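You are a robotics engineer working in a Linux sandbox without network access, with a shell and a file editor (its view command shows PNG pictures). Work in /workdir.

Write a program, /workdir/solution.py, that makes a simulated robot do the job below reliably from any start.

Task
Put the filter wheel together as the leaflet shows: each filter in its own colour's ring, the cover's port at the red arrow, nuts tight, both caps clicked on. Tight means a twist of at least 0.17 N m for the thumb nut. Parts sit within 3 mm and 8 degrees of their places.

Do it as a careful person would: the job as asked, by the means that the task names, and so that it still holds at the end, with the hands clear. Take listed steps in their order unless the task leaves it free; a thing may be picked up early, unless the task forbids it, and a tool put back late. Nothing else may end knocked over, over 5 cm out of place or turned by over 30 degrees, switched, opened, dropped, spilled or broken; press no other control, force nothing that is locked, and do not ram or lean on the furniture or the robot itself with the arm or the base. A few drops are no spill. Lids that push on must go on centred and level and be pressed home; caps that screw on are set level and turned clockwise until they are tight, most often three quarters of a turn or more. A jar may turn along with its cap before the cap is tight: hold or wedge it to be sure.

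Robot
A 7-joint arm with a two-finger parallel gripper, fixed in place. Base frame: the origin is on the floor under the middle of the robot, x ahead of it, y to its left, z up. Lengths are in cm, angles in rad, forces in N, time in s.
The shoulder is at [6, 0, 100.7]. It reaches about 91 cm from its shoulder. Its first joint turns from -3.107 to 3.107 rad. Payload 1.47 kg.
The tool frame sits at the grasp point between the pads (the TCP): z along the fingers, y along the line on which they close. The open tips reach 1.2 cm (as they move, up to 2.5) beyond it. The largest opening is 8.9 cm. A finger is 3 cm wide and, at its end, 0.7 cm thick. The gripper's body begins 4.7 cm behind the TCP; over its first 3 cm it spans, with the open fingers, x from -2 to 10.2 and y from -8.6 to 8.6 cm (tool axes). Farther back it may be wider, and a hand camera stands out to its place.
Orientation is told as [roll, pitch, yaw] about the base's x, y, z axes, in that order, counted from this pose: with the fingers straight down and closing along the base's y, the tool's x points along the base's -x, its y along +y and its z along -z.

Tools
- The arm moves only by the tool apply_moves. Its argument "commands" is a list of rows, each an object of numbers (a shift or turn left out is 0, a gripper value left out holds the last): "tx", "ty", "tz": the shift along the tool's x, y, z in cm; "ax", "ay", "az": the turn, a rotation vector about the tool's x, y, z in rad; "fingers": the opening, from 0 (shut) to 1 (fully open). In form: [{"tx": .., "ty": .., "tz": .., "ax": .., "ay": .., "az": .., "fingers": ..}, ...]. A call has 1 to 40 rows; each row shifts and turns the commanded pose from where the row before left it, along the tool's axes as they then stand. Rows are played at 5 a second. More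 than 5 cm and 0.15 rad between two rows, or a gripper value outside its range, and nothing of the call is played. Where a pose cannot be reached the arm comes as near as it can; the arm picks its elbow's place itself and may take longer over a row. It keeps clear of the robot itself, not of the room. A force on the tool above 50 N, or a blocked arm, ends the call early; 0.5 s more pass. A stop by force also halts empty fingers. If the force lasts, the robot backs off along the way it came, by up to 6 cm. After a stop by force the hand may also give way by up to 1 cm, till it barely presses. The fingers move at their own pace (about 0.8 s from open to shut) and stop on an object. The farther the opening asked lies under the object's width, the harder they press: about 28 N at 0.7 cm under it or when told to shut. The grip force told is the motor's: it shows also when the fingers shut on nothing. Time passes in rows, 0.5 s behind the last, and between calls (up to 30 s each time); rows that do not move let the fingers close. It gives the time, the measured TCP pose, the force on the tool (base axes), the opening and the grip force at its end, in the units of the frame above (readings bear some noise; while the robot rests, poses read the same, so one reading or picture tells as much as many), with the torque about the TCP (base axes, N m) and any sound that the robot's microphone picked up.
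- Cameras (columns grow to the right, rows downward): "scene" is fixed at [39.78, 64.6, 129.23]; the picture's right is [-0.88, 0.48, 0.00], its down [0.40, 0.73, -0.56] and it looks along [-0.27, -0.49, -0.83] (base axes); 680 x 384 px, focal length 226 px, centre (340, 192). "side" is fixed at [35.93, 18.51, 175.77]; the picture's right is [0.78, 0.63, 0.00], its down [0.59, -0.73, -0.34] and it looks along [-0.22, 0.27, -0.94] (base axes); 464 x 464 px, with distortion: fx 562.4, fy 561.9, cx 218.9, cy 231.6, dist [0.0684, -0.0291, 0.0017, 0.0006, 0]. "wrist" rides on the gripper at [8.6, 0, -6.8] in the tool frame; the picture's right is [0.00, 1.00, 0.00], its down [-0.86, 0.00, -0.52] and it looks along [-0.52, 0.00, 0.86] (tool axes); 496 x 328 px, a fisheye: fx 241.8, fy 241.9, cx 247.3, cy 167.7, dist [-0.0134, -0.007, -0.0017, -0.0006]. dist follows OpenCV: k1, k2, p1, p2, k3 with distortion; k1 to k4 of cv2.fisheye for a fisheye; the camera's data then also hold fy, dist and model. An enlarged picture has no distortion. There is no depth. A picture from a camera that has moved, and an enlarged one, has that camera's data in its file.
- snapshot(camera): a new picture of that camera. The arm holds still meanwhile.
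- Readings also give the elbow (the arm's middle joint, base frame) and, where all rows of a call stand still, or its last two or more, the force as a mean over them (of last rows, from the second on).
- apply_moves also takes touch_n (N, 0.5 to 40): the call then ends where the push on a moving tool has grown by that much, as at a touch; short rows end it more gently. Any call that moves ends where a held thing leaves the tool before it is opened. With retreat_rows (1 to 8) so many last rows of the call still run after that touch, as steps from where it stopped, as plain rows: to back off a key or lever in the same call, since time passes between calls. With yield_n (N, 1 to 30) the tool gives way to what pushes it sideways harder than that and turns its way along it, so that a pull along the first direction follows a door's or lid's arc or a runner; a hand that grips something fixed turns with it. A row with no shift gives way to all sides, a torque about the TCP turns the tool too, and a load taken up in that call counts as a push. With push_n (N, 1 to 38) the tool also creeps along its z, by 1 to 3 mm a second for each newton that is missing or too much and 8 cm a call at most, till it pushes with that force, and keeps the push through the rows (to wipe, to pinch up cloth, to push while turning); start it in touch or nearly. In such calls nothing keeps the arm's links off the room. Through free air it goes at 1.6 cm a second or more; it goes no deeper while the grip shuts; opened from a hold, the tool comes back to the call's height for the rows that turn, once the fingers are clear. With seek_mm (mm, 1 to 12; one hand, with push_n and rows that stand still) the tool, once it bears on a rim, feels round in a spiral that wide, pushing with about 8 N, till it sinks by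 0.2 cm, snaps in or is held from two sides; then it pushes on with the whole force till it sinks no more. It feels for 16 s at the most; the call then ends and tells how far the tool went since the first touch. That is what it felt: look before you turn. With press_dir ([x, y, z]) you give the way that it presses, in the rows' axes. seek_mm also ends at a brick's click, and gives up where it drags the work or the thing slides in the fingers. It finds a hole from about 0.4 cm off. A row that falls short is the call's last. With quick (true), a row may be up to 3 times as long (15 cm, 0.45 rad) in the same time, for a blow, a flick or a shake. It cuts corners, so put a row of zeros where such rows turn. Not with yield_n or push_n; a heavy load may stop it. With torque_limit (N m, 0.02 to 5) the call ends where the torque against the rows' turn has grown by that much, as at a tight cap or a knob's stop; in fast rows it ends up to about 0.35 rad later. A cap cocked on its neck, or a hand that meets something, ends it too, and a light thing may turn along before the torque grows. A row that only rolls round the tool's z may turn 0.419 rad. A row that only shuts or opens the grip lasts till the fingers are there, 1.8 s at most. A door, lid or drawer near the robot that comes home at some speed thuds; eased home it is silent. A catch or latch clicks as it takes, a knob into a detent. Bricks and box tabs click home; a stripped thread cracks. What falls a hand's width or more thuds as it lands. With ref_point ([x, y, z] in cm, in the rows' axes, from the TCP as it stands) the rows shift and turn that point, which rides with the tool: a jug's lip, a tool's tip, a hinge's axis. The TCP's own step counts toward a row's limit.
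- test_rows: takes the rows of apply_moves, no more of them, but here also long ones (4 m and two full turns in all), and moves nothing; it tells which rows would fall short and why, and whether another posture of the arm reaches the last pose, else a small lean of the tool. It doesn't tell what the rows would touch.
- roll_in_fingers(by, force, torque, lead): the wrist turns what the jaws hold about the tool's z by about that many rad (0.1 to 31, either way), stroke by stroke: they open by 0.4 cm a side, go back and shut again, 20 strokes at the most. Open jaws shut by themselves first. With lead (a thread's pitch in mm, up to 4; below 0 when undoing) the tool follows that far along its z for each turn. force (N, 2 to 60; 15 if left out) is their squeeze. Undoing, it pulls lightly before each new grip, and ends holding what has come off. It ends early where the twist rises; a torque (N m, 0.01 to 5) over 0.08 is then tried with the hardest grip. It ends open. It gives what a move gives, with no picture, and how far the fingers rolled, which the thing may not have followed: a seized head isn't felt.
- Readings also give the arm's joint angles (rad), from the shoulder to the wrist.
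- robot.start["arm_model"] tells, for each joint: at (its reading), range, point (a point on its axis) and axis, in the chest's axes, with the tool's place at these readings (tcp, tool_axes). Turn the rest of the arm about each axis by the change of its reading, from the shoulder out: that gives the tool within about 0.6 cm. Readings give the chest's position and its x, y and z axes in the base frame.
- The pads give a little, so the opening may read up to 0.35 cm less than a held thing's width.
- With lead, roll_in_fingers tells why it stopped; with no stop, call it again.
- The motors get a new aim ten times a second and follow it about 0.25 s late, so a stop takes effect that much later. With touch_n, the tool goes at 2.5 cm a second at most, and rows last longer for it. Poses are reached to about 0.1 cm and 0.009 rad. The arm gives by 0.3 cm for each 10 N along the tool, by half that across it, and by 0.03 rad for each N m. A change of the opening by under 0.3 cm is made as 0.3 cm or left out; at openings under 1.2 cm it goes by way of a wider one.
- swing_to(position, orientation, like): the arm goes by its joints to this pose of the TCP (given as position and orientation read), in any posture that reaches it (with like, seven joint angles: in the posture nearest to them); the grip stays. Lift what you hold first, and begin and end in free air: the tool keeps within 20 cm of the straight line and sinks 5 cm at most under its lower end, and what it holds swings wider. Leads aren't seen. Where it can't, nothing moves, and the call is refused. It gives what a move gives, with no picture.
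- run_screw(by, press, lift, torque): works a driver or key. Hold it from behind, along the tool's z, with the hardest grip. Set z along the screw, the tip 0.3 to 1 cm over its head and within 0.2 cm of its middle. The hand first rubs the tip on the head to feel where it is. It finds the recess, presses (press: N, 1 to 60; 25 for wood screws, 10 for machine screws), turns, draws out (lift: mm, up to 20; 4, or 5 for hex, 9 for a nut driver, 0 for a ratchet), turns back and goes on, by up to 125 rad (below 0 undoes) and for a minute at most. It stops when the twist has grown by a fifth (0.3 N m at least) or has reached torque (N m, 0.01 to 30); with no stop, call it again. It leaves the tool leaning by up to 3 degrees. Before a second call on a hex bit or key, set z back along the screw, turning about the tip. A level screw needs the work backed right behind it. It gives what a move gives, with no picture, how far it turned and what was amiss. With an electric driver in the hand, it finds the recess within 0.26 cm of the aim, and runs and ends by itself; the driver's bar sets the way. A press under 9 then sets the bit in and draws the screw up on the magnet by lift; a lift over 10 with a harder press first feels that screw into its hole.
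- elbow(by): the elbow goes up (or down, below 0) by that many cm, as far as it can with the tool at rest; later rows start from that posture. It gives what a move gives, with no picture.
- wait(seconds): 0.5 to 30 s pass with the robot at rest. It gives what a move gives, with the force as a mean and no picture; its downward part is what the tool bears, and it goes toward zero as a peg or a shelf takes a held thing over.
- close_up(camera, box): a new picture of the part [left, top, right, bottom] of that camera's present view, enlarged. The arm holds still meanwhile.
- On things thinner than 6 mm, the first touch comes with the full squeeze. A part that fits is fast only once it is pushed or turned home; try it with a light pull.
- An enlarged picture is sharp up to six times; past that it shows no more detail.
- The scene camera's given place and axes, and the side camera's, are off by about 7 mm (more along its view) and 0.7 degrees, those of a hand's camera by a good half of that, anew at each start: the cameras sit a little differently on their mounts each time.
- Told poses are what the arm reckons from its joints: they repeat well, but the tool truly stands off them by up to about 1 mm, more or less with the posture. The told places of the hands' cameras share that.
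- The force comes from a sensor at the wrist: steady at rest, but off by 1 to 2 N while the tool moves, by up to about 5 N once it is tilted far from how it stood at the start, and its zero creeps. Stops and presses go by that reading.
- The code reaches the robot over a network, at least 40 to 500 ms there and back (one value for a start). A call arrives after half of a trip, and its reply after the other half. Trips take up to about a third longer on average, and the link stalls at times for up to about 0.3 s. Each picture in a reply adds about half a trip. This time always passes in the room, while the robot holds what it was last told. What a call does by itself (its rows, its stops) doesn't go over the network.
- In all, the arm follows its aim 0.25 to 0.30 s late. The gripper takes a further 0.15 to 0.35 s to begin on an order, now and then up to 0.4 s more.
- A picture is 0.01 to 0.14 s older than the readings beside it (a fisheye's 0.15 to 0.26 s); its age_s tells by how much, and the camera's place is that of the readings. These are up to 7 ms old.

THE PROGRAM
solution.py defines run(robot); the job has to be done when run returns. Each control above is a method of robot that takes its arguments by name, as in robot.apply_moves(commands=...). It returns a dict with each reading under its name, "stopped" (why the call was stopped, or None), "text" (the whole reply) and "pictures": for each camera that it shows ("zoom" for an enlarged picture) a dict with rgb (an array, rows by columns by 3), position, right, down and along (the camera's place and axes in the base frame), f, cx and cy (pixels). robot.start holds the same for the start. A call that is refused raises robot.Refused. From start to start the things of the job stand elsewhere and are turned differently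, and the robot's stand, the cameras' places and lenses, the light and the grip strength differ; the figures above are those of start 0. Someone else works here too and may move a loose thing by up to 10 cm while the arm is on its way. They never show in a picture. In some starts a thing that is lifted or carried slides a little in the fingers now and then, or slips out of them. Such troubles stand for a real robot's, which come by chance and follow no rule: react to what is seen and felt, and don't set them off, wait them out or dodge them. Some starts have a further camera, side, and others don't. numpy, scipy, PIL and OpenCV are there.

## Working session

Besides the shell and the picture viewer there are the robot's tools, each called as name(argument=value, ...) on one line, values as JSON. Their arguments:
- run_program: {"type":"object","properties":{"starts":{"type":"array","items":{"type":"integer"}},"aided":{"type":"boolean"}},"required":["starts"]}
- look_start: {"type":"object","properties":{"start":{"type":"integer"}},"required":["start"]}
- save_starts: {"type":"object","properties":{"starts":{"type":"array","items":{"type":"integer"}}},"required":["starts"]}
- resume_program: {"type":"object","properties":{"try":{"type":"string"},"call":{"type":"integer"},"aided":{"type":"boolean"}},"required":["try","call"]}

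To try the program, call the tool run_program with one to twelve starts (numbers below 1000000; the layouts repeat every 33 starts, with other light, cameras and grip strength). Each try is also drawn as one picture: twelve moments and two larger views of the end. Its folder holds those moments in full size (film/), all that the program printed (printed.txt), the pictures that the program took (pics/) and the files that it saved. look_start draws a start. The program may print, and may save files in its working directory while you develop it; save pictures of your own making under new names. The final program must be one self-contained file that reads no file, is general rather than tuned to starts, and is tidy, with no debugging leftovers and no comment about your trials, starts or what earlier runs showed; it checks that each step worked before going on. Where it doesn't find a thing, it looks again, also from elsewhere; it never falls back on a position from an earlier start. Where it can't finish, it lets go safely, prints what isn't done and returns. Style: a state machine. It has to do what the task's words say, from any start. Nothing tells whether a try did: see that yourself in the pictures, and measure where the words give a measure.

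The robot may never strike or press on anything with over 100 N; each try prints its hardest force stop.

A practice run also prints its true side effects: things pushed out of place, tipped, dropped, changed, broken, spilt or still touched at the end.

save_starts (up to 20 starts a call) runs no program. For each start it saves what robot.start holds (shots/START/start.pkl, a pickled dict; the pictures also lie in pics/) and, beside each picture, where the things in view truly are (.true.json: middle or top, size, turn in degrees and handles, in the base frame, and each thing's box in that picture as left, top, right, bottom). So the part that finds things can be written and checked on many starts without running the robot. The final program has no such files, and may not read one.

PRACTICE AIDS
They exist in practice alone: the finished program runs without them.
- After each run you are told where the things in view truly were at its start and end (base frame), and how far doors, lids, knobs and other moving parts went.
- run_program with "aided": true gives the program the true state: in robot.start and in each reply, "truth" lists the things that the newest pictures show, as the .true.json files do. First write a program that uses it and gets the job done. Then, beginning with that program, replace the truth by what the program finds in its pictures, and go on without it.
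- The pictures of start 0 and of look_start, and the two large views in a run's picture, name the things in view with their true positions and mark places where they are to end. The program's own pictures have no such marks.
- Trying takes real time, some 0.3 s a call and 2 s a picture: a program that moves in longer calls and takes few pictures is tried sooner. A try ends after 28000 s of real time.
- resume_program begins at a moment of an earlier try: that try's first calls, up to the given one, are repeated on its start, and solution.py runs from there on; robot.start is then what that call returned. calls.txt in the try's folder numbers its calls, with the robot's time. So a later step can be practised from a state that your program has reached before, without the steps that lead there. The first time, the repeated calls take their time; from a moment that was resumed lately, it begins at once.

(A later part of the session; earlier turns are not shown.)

```bash
cd /workdir; cat src/40* src/50*
```

```text
# ----------------------------------------------------------------------- arm

class Trouble(Exception):
    """A step did not work out."""


class Arm:
    """Moves the tool between poses in the base frame, and keeps the arm's last reading."""

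    FULL_OPENING = 8.9
    SWIVEL = 0.5  # keeps the elbow away from the robot's mast

    def __init__(self, robot):
        self.robot, self.reading, self.model = robot, robot.start, robot.start["arm_model"]
        self.chest = Pose(robot.start["chest position"], np.array(robot.start["chest axes"]).T)
        self.shoulder = self.chest(self.model["point"][1])
        self.aim = self.tool
        self.asked_opening = self.opening

    @property
    def tool(self):
        return Pose(self.reading["position"],
                    Rotation.from_euler("xyz", self.reading["orientation"]).as_matrix() @ FINGERS_DOWN)

    @property
    def opening(self):
        return self.reading["grip_width"]

    @property
    def force(self):
        return np.array(self.reading.get("mean force", self.reading["wrist_force"]))

    def bearing(self, point):
        return np.arctan2(point[1] - self.shoulder[1], point[0] - self.shoulder[0])

    def reach(self, point):
        return np.linalg.norm((point - self.shoulder)[:2])

    def point(self, reach, bearing, z):
        return np.r_[self.shoulder[:2], z] + reach * heading(bearing)

    def within(self, point, reach):
        return self.point(min(self.reach(point), reach), self.bearing(point), point[2])

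    def forward(self, joints):
        """The tool's pose, and the elbow's swivel: how far it hangs to the right of the line to the wrist."""
        link, points = self.chest, []
        for point, axis, angle in zip(self.model["point"], self.model["axis"], joints - self.model["at"]):
            points.append(link(point))
            spin = turn(angle * unit(np.array(axis)))
            link = link @ Pose(point - spin @ point, spin)
        right = unit(np.cross(points[5] - points[1], UP))
        above = np.cross(right, unit(points[5] - points[1]))
        elbow = points[3] - points[1]
        return link @ Pose(self.model["tcp"], np.array(self.model["tool_axes"]).T), np.arctan2(elbow @ right, elbow @ above)

    def posture(self, pose, swivel):
        """Joint angles for a pose with the elbow at that swivel; the last one may lie beyond its range."""
        def error(joints):
            tool, now = self.forward(joints)
            return np.r_[(pose.p - tool.p) / 30, turn_of(pose.R @ tool.R.T), swivel - now]

        bearing = self.bearing(pose.p)
        joints = np.array([bearing - 0.5, 0.3, 0.6, 2.0, -0.2, 1.1, wrap(bearing - hand_yaw(pose) - np.pi)])
        for _ in range(25):
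            miss = error(joints)
            if np.abs(miss).max() < 2e-3:
                break
            slopes = np.array([(miss - error(joints + 1e-4 * axis)) / 1e-4 for axis in np.eye(7)]).T
            joints = joints + np.clip(np.linalg.solve(slopes.T @ slopes + 1e-3 * np.eye(7), slopes.T @ miss), -0.3, 0.3)
        return joints

    def roll_free_yaw(self, point):
        """The hand's yaw at which the last joint stands in the middle of its range, with the tool at `point`."""
        yaw = self.bearing(point) - np.pi
        return yaw + self.posture(hand_down(self.within(point, 65.0), yaw), self.SWIVEL)[6]

    def between(self, start, end, step, spin):
        """Poses from start to end, on an arc round the shoulder; the hand turns the way that its last joint allows."""
        a, b = hand_yaw(start), hand_yaw(end)
        twist = wrap(b - a)
        if abs(twist) > 0.3:
            middles = [self.roll_free_yaw(pose.p) for pose in (start, end)]
            twist = wrap(middles[1] - middles[0]) + wrap(b - middles[1]) - wrap(a - middles[0])
        lean = turn_of(turn(-twist * UP) @ end.R @ start.R.T)
        first, last = (np.array([self.reach(pose.p), self.bearing(pose.p), pose.p[2]]) for pose in (start, end))
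        length = np.linalg.norm((last - first) * [1, max(first[0], last[0]), 1])
        count = int(max(1, np.ceil(length / step), np.ceil((abs(twist) + np.linalg.norm(lean)) / spin)))
        return [Pose(self.point(*first + t * (last - first)), turn(t * twist * UP) @ turn(t * lean) @ start.R)
                for t in np.arange(1, count + 1) / count]

    def path(self, targets, step=4.0, spin=0.14, start=None):
        poses = [start or self.aim]
        for target in targets:
            poses += self.between(poses[-1], target, step, spin)
        return poses

    @staticmethod
    def rows(poses):
        steps = [a.inv @ b for a, b in zip(poses, poses[1:])]
        return [dict(zip(("tx", "ty", "tz", "ax", "ay", "az"), map(float, [*s.p, *turn_of(s.R)]))) for s in steps]

    def can_reach(self, *targets):
        poses = self.path(targets, step=15.0, spin=0.8)
        return "would fall short" not in self.robot.test_rows(commands=self.rows(poses[:41]))

    def note(self, reading, poses=()):
        """Keeps a reading, and the pose that the arm is now told to hold; True if it went through all the poses."""
        self.reading = reading
        complete = bool(poses) and not reading["stopped"] and "out of reach" not in reading["text"]
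        self.aim = poses[-1] if complete else self.tool
        if poses and "on the row's line" in reading["text"]:
            self.aim.R = min(poses, key=lambda pose: np.linalg.norm(pose.p - self.aim.p)).R
        return complete

    def move(self, *targets, opening=None, step=4.0, still=0, **options):
        """Goes through the targets; False if a touch, a force or the arm's reach ended that early."""
        poses = self.path(targets, step)
        poses += [poses[-1]] * still
        for first in range(0, len(poses) - 1, 40):
            rows = self.rows(poses[first:first + 41])
            if opening is not None:
                self.asked_opening = opening
                rows[0]["fingers"] = float(opening / self.FULL_OPENING)
            if not self.note(self.robot.apply_moves(commands=rows, **options), poses[first:first + 41]):
                return False
        return True

    def go(self, *targets, within=0.16, **options):
        """A move through free air that ends at rest, `within` cm of the last target by the arm's own reading."""
        for _ in range(3):
            if not self.move(*targets, still=3, **options):
                raise Trouble("the arm did not get there: " + str(self.reading["stopped"] or "out of reach"))
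            off = self.tool.p - self.aim.p
            askew = np.linalg.norm(turn_of(self.aim.R.T @ self.tool.R)) > 0.012
            if np.linalg.norm(off[:2]) < within and abs(off[2]) < 0.16 and not askew:
                break
            self.aim, targets = Pose(self.tool.p, self.tool.R if askew else self.aim.R), targets[-1:]

    def set_fingers(self, opening):
        self.asked_opening = opening
        self.note(self.robot.apply_moves(commands=[{"fingers": float(opening / self.FULL_OPENING)}, {"tz": 0.0}]), [self.aim])

    def swing(self, pose):
        """Goes by the joints into the working posture; False if there is no way."""
        orientation = Rotation.from_matrix(pose.R @ FINGERS_DOWN).as_euler("xyz")
        like = np.clip(self.posture(pose, self.SWIVEL), *np.array(self.model["range"]).T)
        try:
            return self.note(self.robot.swing_to(position=pose.p.tolist(), orientation=orientation.tolist(), like=like.tolist()), [pose])
        except self.robot.Refused:
            return False


class Camera:
    """Takes views with the hand's camera."""

    def __init__(self, arm):
        self.arm, self.lens = arm, arm.robot.start["pictures"]["wrist"]
        self.told = arm.tool.inv @ camera_pose(self.lens)
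        self.mount = Pose(self.told.p, self.told.R)

    def _view(self, picture):
        tool = Pose(self.arm.tool.p, camera_pose(picture).R @ self.told.R.T)
        return View(picture, tool, self.mount, [(hand_shape(self.arm.opening), tool)])

    def wide(self):
        return self._view(self.arm.robot.snapshot(camera="wrist")["pictures"]["wrist"])

    def close(self, points):
        """An enlarged view that holds those points, as far as they lie in the camera's sight."""
        size = np.array(self.lens["rgb"].shape[1::-1])
        rays = (self.arm.tool @ self.mount).inv(points)
        pixels = np.clip(to_pixels(self.lens, rays), size / 2 - [190, size[1] / 2], size / 2 + [190, size[1] / 2])
        middle, half = (pixels.max(0) + pixels.min(0)) / 2, np.maximum(np.ptp(pixels, axis=0) / 2 + 4, 35)
        box = np.r_[np.maximum(middle - half, 0), np.minimum(middle + half, size)]
        return self._view(self.arm.robot.close_up(camera="wrist", box=[int(v) for v in box])["pictures"]["zoom"])

    def over(self, point, height, yaw):
        """The tool's pose at which the camera looks straight down on `point`."""
        axes = turn(yaw * UP) @ np.array([[0.0, 1, 0], [1, 0, 0], [0, 0, -1]])
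        return Pose(point + height * UP, axes) @ self.mount.inv


# --------------------------------------------------------------------- bench

class Part:
    """A part of the kit, where it last rested, and whether it is taken to be there still."""

    def __init__(self, kind, pose, colour=None):
        self.kind, self.pose, self.colour = kind, pose, colour
        self.there, self.mounted = True, False


class Bench:
    """What is known of the bench: its height, the parts, the leaflet, and the spots where things have stood."""

    def __init__(self):
        self.height, self.leaflet, self.parts, self.spots = None, None, [], []

    def all(self, kind):
        return [part for part in self.parts if part.kind is kind]

    def the(self, kind):
        return self.all(kind)[0]

    @property
    def known(self):
        return [part for part in self.parts if (self.the(BASE) if part.mounted else part).there]

    @property
    def mounted(self):
        return [part for part in self.parts if part.mounted]

    def lacks(self, kind):
        return sum(part.there for part in self.all(kind)) < KIT[kind]

    def obstacles(self, *without):
        things = [(part.kind.shape, part.pose) for part in self.known if part not in without]
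        return things + ([(LEAFLET, self.leaflet)] if self.leaflet else [])

    def clearance(self, points, *without):
        """For each point, how far it is from the nearest thing."""
        room = np.full(points.shape[:-1], np.inf)
        for shape, pose in self.obstacles(*without):
            room = np.minimum(room, shape.distance(pose.inv(points)))
        return room

    @property
    def top(self):
        """The height of the highest part."""
        return max([self.height + STUD_TOP] + [part.pose.p[2] + part.kind.height for part in self.parts])

    def assembly(self):
        """The base with all that is mounted on it, as it shows from above."""
        shape = sum((part.kind.shape.at(self.the(BASE).pose.inv @ part.pose) for part in self.mounted), BASE.shape + Shape())
        shape.rows = shape.rows[~shape.hides(shape.points, 100 * UP, -0.03)]
        return shape

    def note(self, kind, pose, colour=None):
        """Keeps a part that was seen: a new one, or one that has moved."""
        loose = [part for part in self.all(kind) if not part.mounted]
        if len(self.all(kind)) < KIT[kind]:
            self.parts.append(Part(kind, pose, colour))
            self.spots.append(pose.p)
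        elif loose:
            self.move(min(loose, key=lambda part: np.linalg.norm(part.colour - colour) if kind is FILTER else part.there), pose)

    def move(self, part, pose):
        """Sets a part's pose; what is mounted goes along with the base."""
        for other in self.mounted if part.kind is BASE else ():
            other.pose = pose @ part.pose.inv @ other.pose
        part.pose, part.there = pose, True

    def shift_assembly(self, by):
        self.move(self.the(BASE), self.the(BASE).pose.shifted(by * [1, 1, 0]))


class Scout:
    """Finds things with the hand's camera, and takes the hand across the bench without touching them."""

    LOOKOUT_RISE = 17.0  # of the camera, above the shoulder
    HEADROOM = 2.5  # above the highest part, for the empty hand
    CARRY_HEIGHT, CARRY_MARGIN = 2.0, 1.2  # of a load, above the bench and from other things

    def __init__(self, arm, camera, bench):
        self.arm, self.camera, self.bench = arm, camera, bench
        self.first_bearing = arm.bearing(arm.tool.p)

    # ---- moving about

    def cruise_height(self, load=None):
        """The tool's height at which the fingers, or the points of its load, pass over every part."""
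        hang = 2.5 if load is None else max(2.5, load[:, 2].max())
        return self.bench.top + self.HEADROOM + hang

    def detour(self, start, goal, outline):
        """Waypoints from start to goal that keep `outline` (tool's frame) off the leaflet."""
        if self.bench.leaflet is None:
            return [start, goal]
        inner = self.arm.point(42.0, (self.arm.bearing(start.p) + self.arm.bearing(goal.p)) / 2, max(start.p[2], goal.p[2]))
        ways = [[], [Pose(start.p, goal.R)], [Pose(goal.p, start.R)], [Pose(inner, start.R), Pose(inner, goal.R)]]

        def room(poses):
            return LEAFLET.distance(self.bench.leaflet.inv(np.concatenate([pose(outline) for pose in poses]))).min()

        enough = min(3.0, room([start, goal]) - 0.1)
        return [start, *max(ways, key=lambda way: min(enough, room(self.arm.path([*way, goal], 5.0, 0.3, start)))), goal]

    def route(self, goal, load=None, start=None):
        """Waypoints to `goal`: up, across, and no further down than the cruise height."""
        ends = (pose.at_height(max(pose.p[2], self.cruise_height(load))) for pose in (start or self.arm.aim, goal))
        return self.detour(*ends, hand_outline(6.0) if load is None else np.r_[hand_outline(6.0), load])

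    def low_route(self, goal, load):
        """Waypoints that carry a load close above the bench, rising only over what is in the way."""
        outline, start = np.r_[hand_outline(self.arm.opening), load], self.arm.aim
        floor = self.bench.height + self.CARRY_HEIGHT - (load @ start.R.T)[:, 2].min()
        heights = np.arange(floor, self.cruise_height(load), 0.5)
        first, *others = self.detour(start.at_height(floor), goal.at_height(floor), outline)
        poses, needs = self.arm.path(others, 2.0, start=first), []
        for pose in poses:
            points = pose.at_height(0)(outline[outline[:, 2] > -8]) + heights[:, None, None] * UP
            needs.append(np.max(heights[self.bench.clearance(points).min(1) < self.CARRY_MARGIN] + 0.5, initial=floor))
        needs[0], needs[-1] = max(needs[0], start.p[2]), max(needs[-1], goal.p[2])
        hill = np.minimum(np.maximum.accumulate(needs), np.maximum.accumulate(needs[::-1])[::-1])
        index = np.arange(len(poses))
        ramps = (hill - 3.0 * np.maximum(np.abs(index[:, None] - index) - 1, 0)).max(1)
        return [pose.at_height(z) for pose, z in zip(poses, ramps)]

    def travel(self, goal, load=None, opening=None):
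        self.arm.go(*self.route(goal, load), opening=opening)

    def take_posture(self):
        """High above the bench, swings the elbow to where it has room for all that follows."""
        arm, height = self.arm, self.arm.shoulder[2] + 6
        bearing = np.clip(arm.bearing(arm.tool.p), 0.0, 1.3)
        stage = hand_down(arm.point(46.0, bearing, height), bearing - np.pi)
        drawn_in = Pose(arm.within(arm.aim.p, 60.0), arm.aim.R)
        arm.move(drawn_in, drawn_in.at_height(max(height, arm.aim.p[2])), stage)
        arm.swing(stage)

    def hover(self, point, height, yaws=(0.0,)):
        """Stands the tool over a point, at the first of the yaws (from the roll-free one) that can be reached."""
        point = self.arm.within(point + height * UP, 64.0)
        for attempt in range(2):
            for yaw in yaws:
                goal = hand_down(point, self.arm.roll_free_yaw(point) + yaw)
                if self.arm.can_reach(*self.route(goal)):
                    return self.travel(goal)
            if not attempt:
                self.take_posture()
        raise Trouble("the arm cannot get over that place")

    # ---- looking at one thing

    def fit_part(self, view, part, starts, slack, **options):
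        return best_fit([view.behind(self.bench.obstacles(part))], part.kind.shape, starts, slack, **options)

    def confirm(self, part):
        """Takes a close look at where a part should rest and corrects its pose; False if it is not there."""
        pose, spin = part.pose, 0 if part.kind.is_round else 0.05
        view = self.camera.close(pose(part.kind.outline))
        for spread, enough in (((0.0,), 0.85), ((-0.4, 0.0, 0.4), 0.62)):
            starts = [pose.shifted([x, y, 0]) for x in spread for y in spread]
            result = self.fit_part(view, part, starts, (1, 1, 0.02, 0, 0, spin), reaches=(0.35, 0.2, 0.12, 0.08, 0.05))
            if result.support > enough:
                self.bench.move(part, result.pose)
                return True
        part.there = False
        return False

    # ---- searching

    def find_height(self, view):
        """Seeks the disc at all distances from the camera, which gives the bench's height."""
        rings = Shape()
        rings.rows = DISC.shape.rows[DISC.shape.points[:, 2] == DISC_TOP]
        yaws = np.radians(np.arange(0, 60, 10))
        shapes = [rings.at(upright((0, 0, 0), yaw)) for yaw in yaws]
        score, place, index = max((locate(view, shapes, view.camera.p - drop * UP, 0.7 * drop, 0.007 * drop)[0]
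                                   for drop in 28 * 1.06 ** np.arange(15)), key=lambda peak: peak[0])
        if score > 0.45:
            pose = fit([view], DISC.shape, upright(place, yaws[index]), (2, 2, 3, 0, 0, 0.2), (0.6, 0.4, 0.3, 0.2)).pose
            result = fit([self.camera.close(pose(DISC.outline))], DISC.shape, pose, (1, 1, 1, 0, 0, 0.1))
            if result.support > 0.65:
                self.bench.height = result.pose.p[2]
                self.bench.note(DISC, result.pose)

    def find_large(self, view, kind):
        """Seeks the base, the disc or the cover; the disc's yaw comes out only to a sixth of a turn."""
        shape, yaws = kind.shape, np.radians(np.arange(0, 60 if kind is DISC else 360, 6))
        if kind is BASE and self.bench.all(BASE):
            shape, yaws = self.bench.assembly(), self.bench.the(BASE).pose.yaw + np.radians(np.arange(-78, 80, 6))
        shapes = [shape.at(upright((0, 0, 0), yaw)) for yaw in yaws]
        centre = np.r_[view.camera.p[:2], self.bench.height]
        for score, place, index in locate(view, shapes, centre, 0.75 * (view.camera.p[2] - centre[2]), 0.4, 3):
            rough = fit([view], shape, upright(place, yaws[index]), (1, 1, 0.2, 0, 0, 0.1), (0.8, 0.5, 0.3, 0.2))
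            if score > 0.3 and rough.support > 0.4 and rough.count > 0.4 * len(shape.points):
                result = fit([self.camera.close(rough.pose(kind.outline))], shape, rough.pose, (1, 1, 0.2, 0, 0, 0.1))
                if result.support > 0.65:
                    return self.bench.note(kind, result.pose.at_height(centre[2]))

    def identify(self, place):
        """Takes a close look at something round, and keeps it if it is one of the small parts."""
        view = self.camera.close(place + 3 * DUST_CAP.outline).behind(self.bench.obstacles())
        starts = [Pose(place + [x, y, 0]) for x, y in ((0, 0), (0.3, 0), (-0.3, 0), (0, 0.3), (0, -0.3))]
        fits = {kind: best_fit([view], kind.shape, starts, (1, 1, 0.05, 0, 0, 0), reaches=(0.3, 0.2, 0.1)) for kind in SMALL}
        kind = max(fits, key=lambda kind: fits[kind].support * fits[kind].count ** 0.25)
        pose = fits[kind].pose.at_height(place[2])
        face = pose(1.27 * heading(np.linspace(0, 2 * np.pi, 60)) + FILTER.height * UP)
        if fits[kind].support > 0.7 and view.sees(face).mean() > 0.8:
            self.bench.note(kind, pose, own_tint(view.colours(face)))

    def find_small(self, view):
        circles = [Shape().rim(kind.radius, 1.3, count=40) for kind in SMALL]
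        centre = np.r_[view.camera.p[:2], self.bench.height]
        drop = view.camera.p[2] - centre[2]
        for score, place, _ in locate(view, circles, centre, 0.75 * drop, drop / 260, 24):
            if score > 0.5 and self.bench.clearance(place + 0.5 * UP) > 0.5 and any(map(self.bench.lacks, SMALL)):
                self.identify(place)

    def find_leaflet(self, views):
        base, ring = self.bench.the(BASE).pose, heading(np.linspace(0, 2 * np.pi, 60))
        paper = np.concatenate([view.colours(base(7 * ring + BASE_TOP * UP)) for view in views])
        views = [view.behind(self.bench.obstacles()) for view in views]
        bench = np.concatenate([view.colours(base(14 * ring)) for view in views])
        score, pose = locate_leaflet(views, base.p, *(np.median(tint(colours), 0) for colours in (bench, paper)))
        if score > 1.95:
            result = fit(views, LEAFLET, pose, (1, 1, 0, 0, 0, 0.03), (0.8, 0.6, 0.4, 0.3))
            self.bench.leaflet = result.pose if result.support > 0.5 else None

    def take_stock(self, views):
        """Seeks whatever the kit still lacks in the last of the wide views, taken from where the hand stands."""
        for kind in (BASE, DISC, COVER):
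            if self.bench.lacks(kind):
                self.find_large(views[-1].behind(self.bench.obstacles()), kind)
        if self.bench.leaflet is None and not self.bench.lacks(BASE):
            self.find_leaflet(views)
        if any(map(self.bench.lacks, SMALL)):
            self.find_small(views[-1].behind(self.bench.obstacles()))

    def survey(self):
        """Looks the bench over from high up, working outwards from what is known, until nothing is missing."""
        bench, arm, views = self.bench, self.arm, []
        for sweep, reach in enumerate((52.0, 59.0, 42.0)):
            bearings = [b for b in self.first_bearing + np.radians(np.arange(-150, 151, 30) + 10 * sweep) if abs(b) < 2.1]
            left = list(bearings)
            while left and (any(map(bench.lacks, KIT)) or (bench.leaflet is None and len(views) < 6)):
                seen = [arm.bearing(spot) for spot in bench.spots]
                bearing = left.pop(int(np.argmin(np.abs(np.array(left) - np.mean(seen or [self.first_bearing])))))
                if len(seen) > 8 and np.abs(np.array(seen) - bearing).min() > 0.7:
                    continue
                lookout = self.camera.over(arm.point(reach, bearing, arm.shoulder[2]), self.LOOKOUT_RISE, bearing - np.pi / 2)
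                way = Pose(arm.within(arm.aim.p, 60.0), arm.aim.R).at_height(max(arm.aim.p[2], lookout.p[2] - 4)), lookout
                if not arm.can_reach(*way):
                    continue
                arm.go(*way)
                views.append(self.camera.wide())
                if bench.height is None:
                    self.find_height(views[-1])
                    if bench.height is None:
                        continue
                    left = [b for b in bearings if b != bearing]
                self.take_stock(views)
        return not any(map(bench.lacks, KIT))

    def seek_near(self, place):
        """Seeks what is missing around a place, from three sides, and then all over the bench."""
        for yaw in (0.0, 1.6, -1.6):
            self.hover(np.r_[place[:2], self.bench.height], 26.0, (yaw, 0.0))
            self.take_stock([self.camera.wide()])
            if not any(map(self.bench.lacks, KIT)):
                return True
        return self.survey()
```

```bash
cd /workdir; sed -n 1,280p src/60*
```

```text
# ----------------------------------------------------------------------- job

class Step:
    """One part and its seat.

    `seat` is the part's final pose in the frame of `host`. The part meets it `mouth` cm higher, and goes in
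    freely until it is `rest` cm short of it.
    """

    def __init__(self, name, part, host, seat, mouth, rest=0.0):
        self.name, self.part, self.host, self.seat, self.mouth, self.rest = name, part, host, seat, mouth, rest


class State(enum.Enum):
    SURVEY = enum.auto()
    READ_DISC = enum.auto()
    READ_BASE = enum.auto()
    APPROACH = enum.auto()
    GRASP = enum.auto()
    BRING_NEARER = enum.auto()
    CARRY = enum.auto()
    ALIGN = enum.auto()
    INSERT = enum.auto()
    PRESS = enum.auto()
    TAMP = enum.auto()
    START_NUT = enum.auto()
    TIGHTEN = enum.auto()
    CHECK = enum.auto()
    FINISH_STEP = enum.auto()
    RECOVER = enum.auto()
    SEARCH = enum.auto()
    RETIRE = enum.auto()
    DONE = enum.auto()


def yellowness(colours):
    return tint(colours) @ [0.5, 0.87]


class Job:
    """The state machine. Each state is the method of its name, which returns the next state or raises Trouble."""

    ATTEMPTS = 10  # troubles in one step before giving up
    TOUCH = 5.0  # N
    UPRIGHT_REACH = 69.5  # from the shoulder, with the fingers straight down
    GIVE = 0.015  # cm for each N across the tool
    NUT_PITCH = 0.1
    NUT_TWISTS = (0.25, 0.215, 0.185)  # N m; the lower ones are for a grip that slips at the higher

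    def __init__(self, robot):
        self.robot, self.arm, self.bench = robot, Arm(robot), Bench()
        self.camera = Camera(self.arm)
        self.scout = Scout(self.arm, self.camera, self.bench)
        self.state, self.steps, self.ring_colours = State.SURVEY, None, None
        self.hold = None  # the held part's pose in the tool's frame
        self.take_yaw = self.take_lean = self.place_yaw = 0.0
        self.troubles = self.misses = 0
        self.tamped = self.base_in_doubt = False

    def run(self):
        while self.state is not State.DONE:
            try:
                self.state = getattr(self, self.state.name.lower())()
            except (Trouble, self.robot.Refused) as trouble:
                self.troubles += 1
                print(f"{self.step.name if self.steps else 'looking round'}: {trouble}")
                if self.state is State.RETIRE:
                    break
                self.state = State.RECOVER if self.troubles < self.ATTEMPTS else State.RETIRE
        left = ["all of it"] if self.steps is None else [step.name for step in self.steps]
        print("Not done: " + ", ".join(left) if left else "The filter wheel is put together.")

    @property
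    def step(self):
        return self.steps[0]

    @property
    def part(self):
        return self.step.part

    @property
    def kind(self):
        return self.part.kind

    @property
    def seat(self):
        return upright(self.step.host.pose(self.step.seat.p), self.step.host.pose.yaw + self.step.seat.yaw)

    # ---- getting to know the kit

    def survey(self):
        arm = self.arm
        self.scout.take_posture()
        for yaw in (0.0, 1.0, -1.0):
            arm.go(hand_down(arm.aim.p, hand_yaw(arm.aim) + yaw), opening=4.4)
            if calibrate_on_fingers(self.camera.close(arm.tool(finger_edges(arm.opening).points)), arm.opening):
                break
        if not self.scout.survey():
            print("Not found: " + ", ".join(kind.name for kind in KIT if self.bench.lacks(kind)))
            return State.RETIRE
        return State.READ_DISC

    def visit(self, part, height, yaws=(0.0, 1.0, -1.0)):
        """Stands over a part and confirms it there, seeking it first if it has moved."""
        for _ in range(3):
            self.scout.hover(part.pose.p, height, yaws)
            if self.scout.confirm(part):
                return
            if not self.scout.seek_near(part.pose.p):
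                break
        raise Trouble(f"the {part.kind.name} is not to be found")

    def read_disc(self):
        """Turns the hand over the disc: that calibrates the camera and shows the pin hole and the rings' colours."""
        disc, views = self.bench.the(DISC), []
        self.visit(disc, 0.0)
        middle = hand_yaw(self.arm.aim)
        for yaw in (-1.7, 0.0, 1.7):
            self.scout.travel(hand_down(disc.pose.p, middle + yaw))
            views.append(self.camera.close(disc.pose(DISC.outline)).behind(self.bench.obstacles(disc)))
        if fit(views[-1:], DISC.shape, disc.pose, (1, 1, 1, 0, 0, 0.1), (0.5, 0.35, 0.2, 0.1)).support < 0.6:
            raise Trouble("the disc is not where it was")
        result = calibrate_on_part(views, DISC.shape, disc.pose)
        if result.support < 0.7:
            raise Trouble("the views of the disc do not agree")
        self.bench.height = result.pose.p[2]
        disc.pose = self.turn_to_pin_hole(views, upright(result.pose.p, result.pose.yaw))
        for part in self.bench.parts:
            part.pose = part.pose.at_height(self.bench.height)
        paint = 1.73 * heading(np.linspace(0, 2 * np.pi, 40)) + DISC_TOP * UP
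        self.ring_colours = [own_tint(np.concatenate([view.colours(disc.pose(paint + centre)) for view in views]))
                             for centre in RING_RADIUS * heading(RING_ANGLES)]
        return State.READ_BASE

    @staticmethod
    def turn_to_pin_hole(views, pose):
        """Of the six poses that fit the disc's rings, the one that fits the brass ring too."""
        brass = 0.38 * heading(np.linspace(0, 2 * np.pi, 24)) + [PIN_RADIUS, 0, DISC_TOP]
        views = [view.behind([(Shape(DISC.shape.solids[1]), pose)]) for view in views]
        poses = [pose @ upright((0, 0, 0), angle) for angle in SIXTHS]
        scores = [yellowness(np.concatenate([view.colours(pose(brass)) for view in views])).sum() / (24 * len(views)) for pose in poses]
        if max(scores) < np.median(scores) + 0.1:
            raise Trouble("the disc's brass ring does not show")
        return poses[int(np.argmax(scores))]

    def read_base(self):
        """Finds the red arrow and the drive pin, and lays down the steps in the leaflet's order."""
        bench, base = self.bench, self.bench.the(BASE)
        arrow = np.array([(x, y, BASE_TOP) for x in (-0.15, 0, 0.15) for y in (-7.5, -7.3, -7.1)])
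        pins = PIN_RADIUS * heading(SIXTHS) + (PLATE_TOP + np.linspace(0.2, 1.0, 5))[:, None, None] * UP
        arrow_scores = pin_scores = 0
        for yaw in (0.8, -0.8):
            self.visit(base, 19.0, (yaw, -yaw, 0.0))
            view = self.camera.close(base.pose(BASE.outline))
            arrow_scores += np.array([tint(view.colours(base.pose(arrow * [1, side, 1])))[:, 0].sum() for side in (1, -1)])
            view = self.camera.close(base.pose(1.5 * DUST_CAP.outline + PLATE_TOP * UP))
            pin_scores += yellowness(view.sample(view.pixels(base.pose(pins)))).mean(0)
        if pin_scores.max() < np.median(pin_scores) + 0.15 or abs(arrow_scores[0] - arrow_scores[1]) < 0.5:
            raise Trouble("the base's drive pin or red arrow does not show")
        pin = SIXTHS[pin_scores.argmax()]
        if arrow_scores[1] > arrow_scores[0]:
            base.pose, pin = base.pose @ upright((0, 0, 0), np.pi), pin + np.pi

        disc, cover, filters = bench.the(DISC), bench.the(COVER), bench.all(FILTER)
        _, order = linear_sum_assignment([[np.linalg.norm(part.colour - ring) for part in filters] for ring in self.ring_colours])
        self.steps = [Step("disc onto the shaft", disc, base, upright(PLATE_TOP * UP, pin), SHAFT_TOP - PLATE_TOP),
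                      Step("shaft cap", bench.the(SHAFT_CAP), disc, Pose(HUB_TOP * UP), 0.94, 0.24)]
        self.steps += [Step(f"filter {number + 1}", filters[index], disc, Pose(RING_RADIUS * heading(angle) + POCKET_FLOOR * UP), 0.52, 0.05)
                       for number, (index, angle) in enumerate(zip(order, RING_ANGLES))]
        self.steps += [Step("cover", cover, base, Pose(BASE_TOP * UP), 2.1)]
        self.steps += [Step(f"thumb nut {number + 1}", nut, base, Pose((x, 0, BASE_TOP + COVER_TOP)), 0.9, 0.66)
                       for number, (nut, x) in enumerate(zip(bench.all(NUT), (POST_X, -POST_X)))]
        self.steps += [Step("dust cap", bench.the(DUST_CAP), cover, Pose(PORT + (PORT_TOP - 0.94) * UP), 0.94, 0.14)]
        self.troubles = 0
        return State.APPROACH

    # ---- fetching a part

    def gripping(self, pose, yaw, lean=0.0):
        """The tool's pose that grips the part when that stands at `pose`; a leaning hand uses its fingers' lower corner."""
        kind, axes = self.kind, hand_down(pose.p, yaw).R @ turn([0, lean, 0])
        if not lean:
            return Pose(pose(kind.grip) + tip_depth(kind.width) * UP, axes)
        grip = 0.2 * UP if kind.is_round else kind.grip
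        return Pose(pose(grip) + 0.5 * np.sin(lean) * UP, axes) @ Pose((1.0, 0, -tip_depth(kind.width)))

    def yaw_costs(self, pose, yaws, opening, lean=0.0):
        """How awkward each yaw of the hand is with the part at `pose`: close to other things, or to the wrist's limit."""
        outline, middle = hand_outline(opening), self.arm.roll_free_yaw(pose.p)
        points = np.array([self.gripping(pose, yaw, lean).raised(0.6)(outline) for yaw in yaws])
        room = self.bench.clearance(points, self.part).min(1)
        return 12 * np.maximum(0.7 - room, 0) ** 2 + np.maximum(np.abs(wrap(yaws - middle)) - 1.3, 0) ** 2

    def upright_grips(self):
        """Ways to take the part and to seat it, the best first: yaw and lean for taking, and yaw for seating."""
        kind, pose, seat = self.kind, self.part.pose, self.seat
        turns = np.radians(np.arange(0, 360, 10))
        take_yaws, place_yaws = pose.yaw + turns, seat.yaw + turns
        take, place = self.yaw_costs(pose, take_yaws, kind.width + 1.2), self.yaw_costs(seat, place_yaws, kind.width + 0.7)
        if kind is NUT:
            place = 2 * wrap(place_yaws - self.arm.roll_free_yaw(seat.p) - 2.0) ** 2  # leaves room to start the nut
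        if kind is COVER:
            take = take + 12 * np.sin(turns) ** 2  # jaws that close towards its middle keep it level
        costs = take[:, None] + place + 0.05 * np.abs(wrap(take_yaws[:, None] - place_yaws))
        if not kind.is_round:
            costs = costs + 1e3 * (1 - np.eye(len(turns)))
        for _ in range(5):
            i, j = np.unravel_index(costs.argmin(), costs.shape)
            yield take_yaws[i], 0.0, place_yaws[j]
            costs = costs + 3 * (np.abs(wrap(turns - turns[i])) < 0.5)[:, None] + 3 * (np.abs(wrap(turns - turns[j])) < 0.5)

    def leaning_grips(self):
        """Ways to take a far part with the hand leaning outwards, the least lean first."""
        pose, turns = self.part.pose, np.radians(np.arange(-40, 41, 10))
        yaws = self.arm.bearing(pose.p) - np.pi + turns
        for lean in (0.2, 0.35, 0.5, 0.65, 0.8):
            yield yaws[np.argmin(self.yaw_costs(pose, yaws, self.kind.width + 1.2, lean) + 2 * turns ** 2)], lean, None

    def plan(self):
        """Chooses a grip from which the arm can go on to the seat, or failing that bring the part nearer."""
        arm, route, pose = self.arm, self.scout.route, self.part.pose
        far = arm.reach(pose(self.kind.grip)) > self.UPRIGHT_REACH
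        for attempt in range(2):
            for self.take_yaw, self.take_lean, self.place_yaw in self.leaning_grips() if far else self.upright_grips():
                grip = self.gripping(pose, self.take_yaw, self.take_lean)
                onward = [grip.shifted(1.5 * heading(arm.bearing(grip.p)))]
                if not far:
                    goal = self.gripping(self.seat, self.place_yaw)
                    onward = [*route(goal, (grip.inv @ pose)(self.kind.outline), grip), goal]
                if arm.can_reach(*route(grip), grip, *onward):
                    return grip
            if not attempt:
                self.scout.take_posture()
        raise Trouble("no way to reach both the part and its seat")

    def approach(self):
        if not self.part.there:
            return State.SEARCH
        self.scout.travel(self.plan(), opening=self.kind.width + 1.2)
        if not self.scout.confirm(self.part):
            raise Trouble("the part is not where it was")
        return State.GRASP

    def holding(self):
        return self.arm.reading["grasp_force"] > 5 and -0.35 < self.arm.opening - self.kind.width < 0.25

    def check_hold(self):
        if not self.holding():
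            self.hold, self.part.pose = None, self.part.pose.shifted((self.arm.tool.p - self.part.pose.p) * [1, 1, 0])
            raise Trouble("the part has slipped out of the fingers")

    def grasp(self):
        """Lowers the fingers round the part, looks once more, shuts them, and lifts it a little."""
        arm, part = self.arm, self.part
        grip = self.gripping(part.pose, self.take_yaw, self.take_lean)
        if arm.move(grip.at_height(arm.aim.p[2]), grip.raised(1.0), touch_n=self.TOUCH, step=0.5):
            arm.move(grip, touch_n=self.TOUCH, step=0.25, still=3)
        if arm.tool.p[2] > grip.p[2] + 0.2:
            raise Trouble("the fingers met something on the way down")
        if not self.scout.confirm(part):
            raise Trouble("the part is not where it was")
        off = (self.gripping(part.pose, self.take_yaw, self.take_lean).p - arm.tool.p) * [1, 1, 0]
        if np.linalg.norm(off) > 0.12:
            arm.go(arm.aim.shifted(off), touch_n=self.TOUCH)
        arm.set_fingers(self.kind.width - 1.0)
        if not self.holding():
            raise Trouble("the fingers did not close on the part")
        self.hold = arm.tool.inv @ part.pose
        self.hold.p[1] -= self.hold(self.kind.grip)[1]
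        part.there, self.misses, self.tamped = False, 0, False
        lifted = arm.move(arm.aim.raised(1.0), touch_n=self.TOUCH + 2, step=0.25)
        self.check_hold()
        if not lifted and np.linalg.norm(self.seat.inv(part.pose.p)[:2]) < 0.4:
            self.let_go(part.pose)  # it is fast on its seat already
            return State.TIGHTEN if self.kind is NUT else State.TAMP if self.kind.is_round else State.CHECK
        return State.BRING_NEARER if self.take_lean else State.CARRY

    def let_go(self, pose):
        self.arm.set_fingers(self.kind.width + 0.7)
        self.bench.move(self.part, pose)
```

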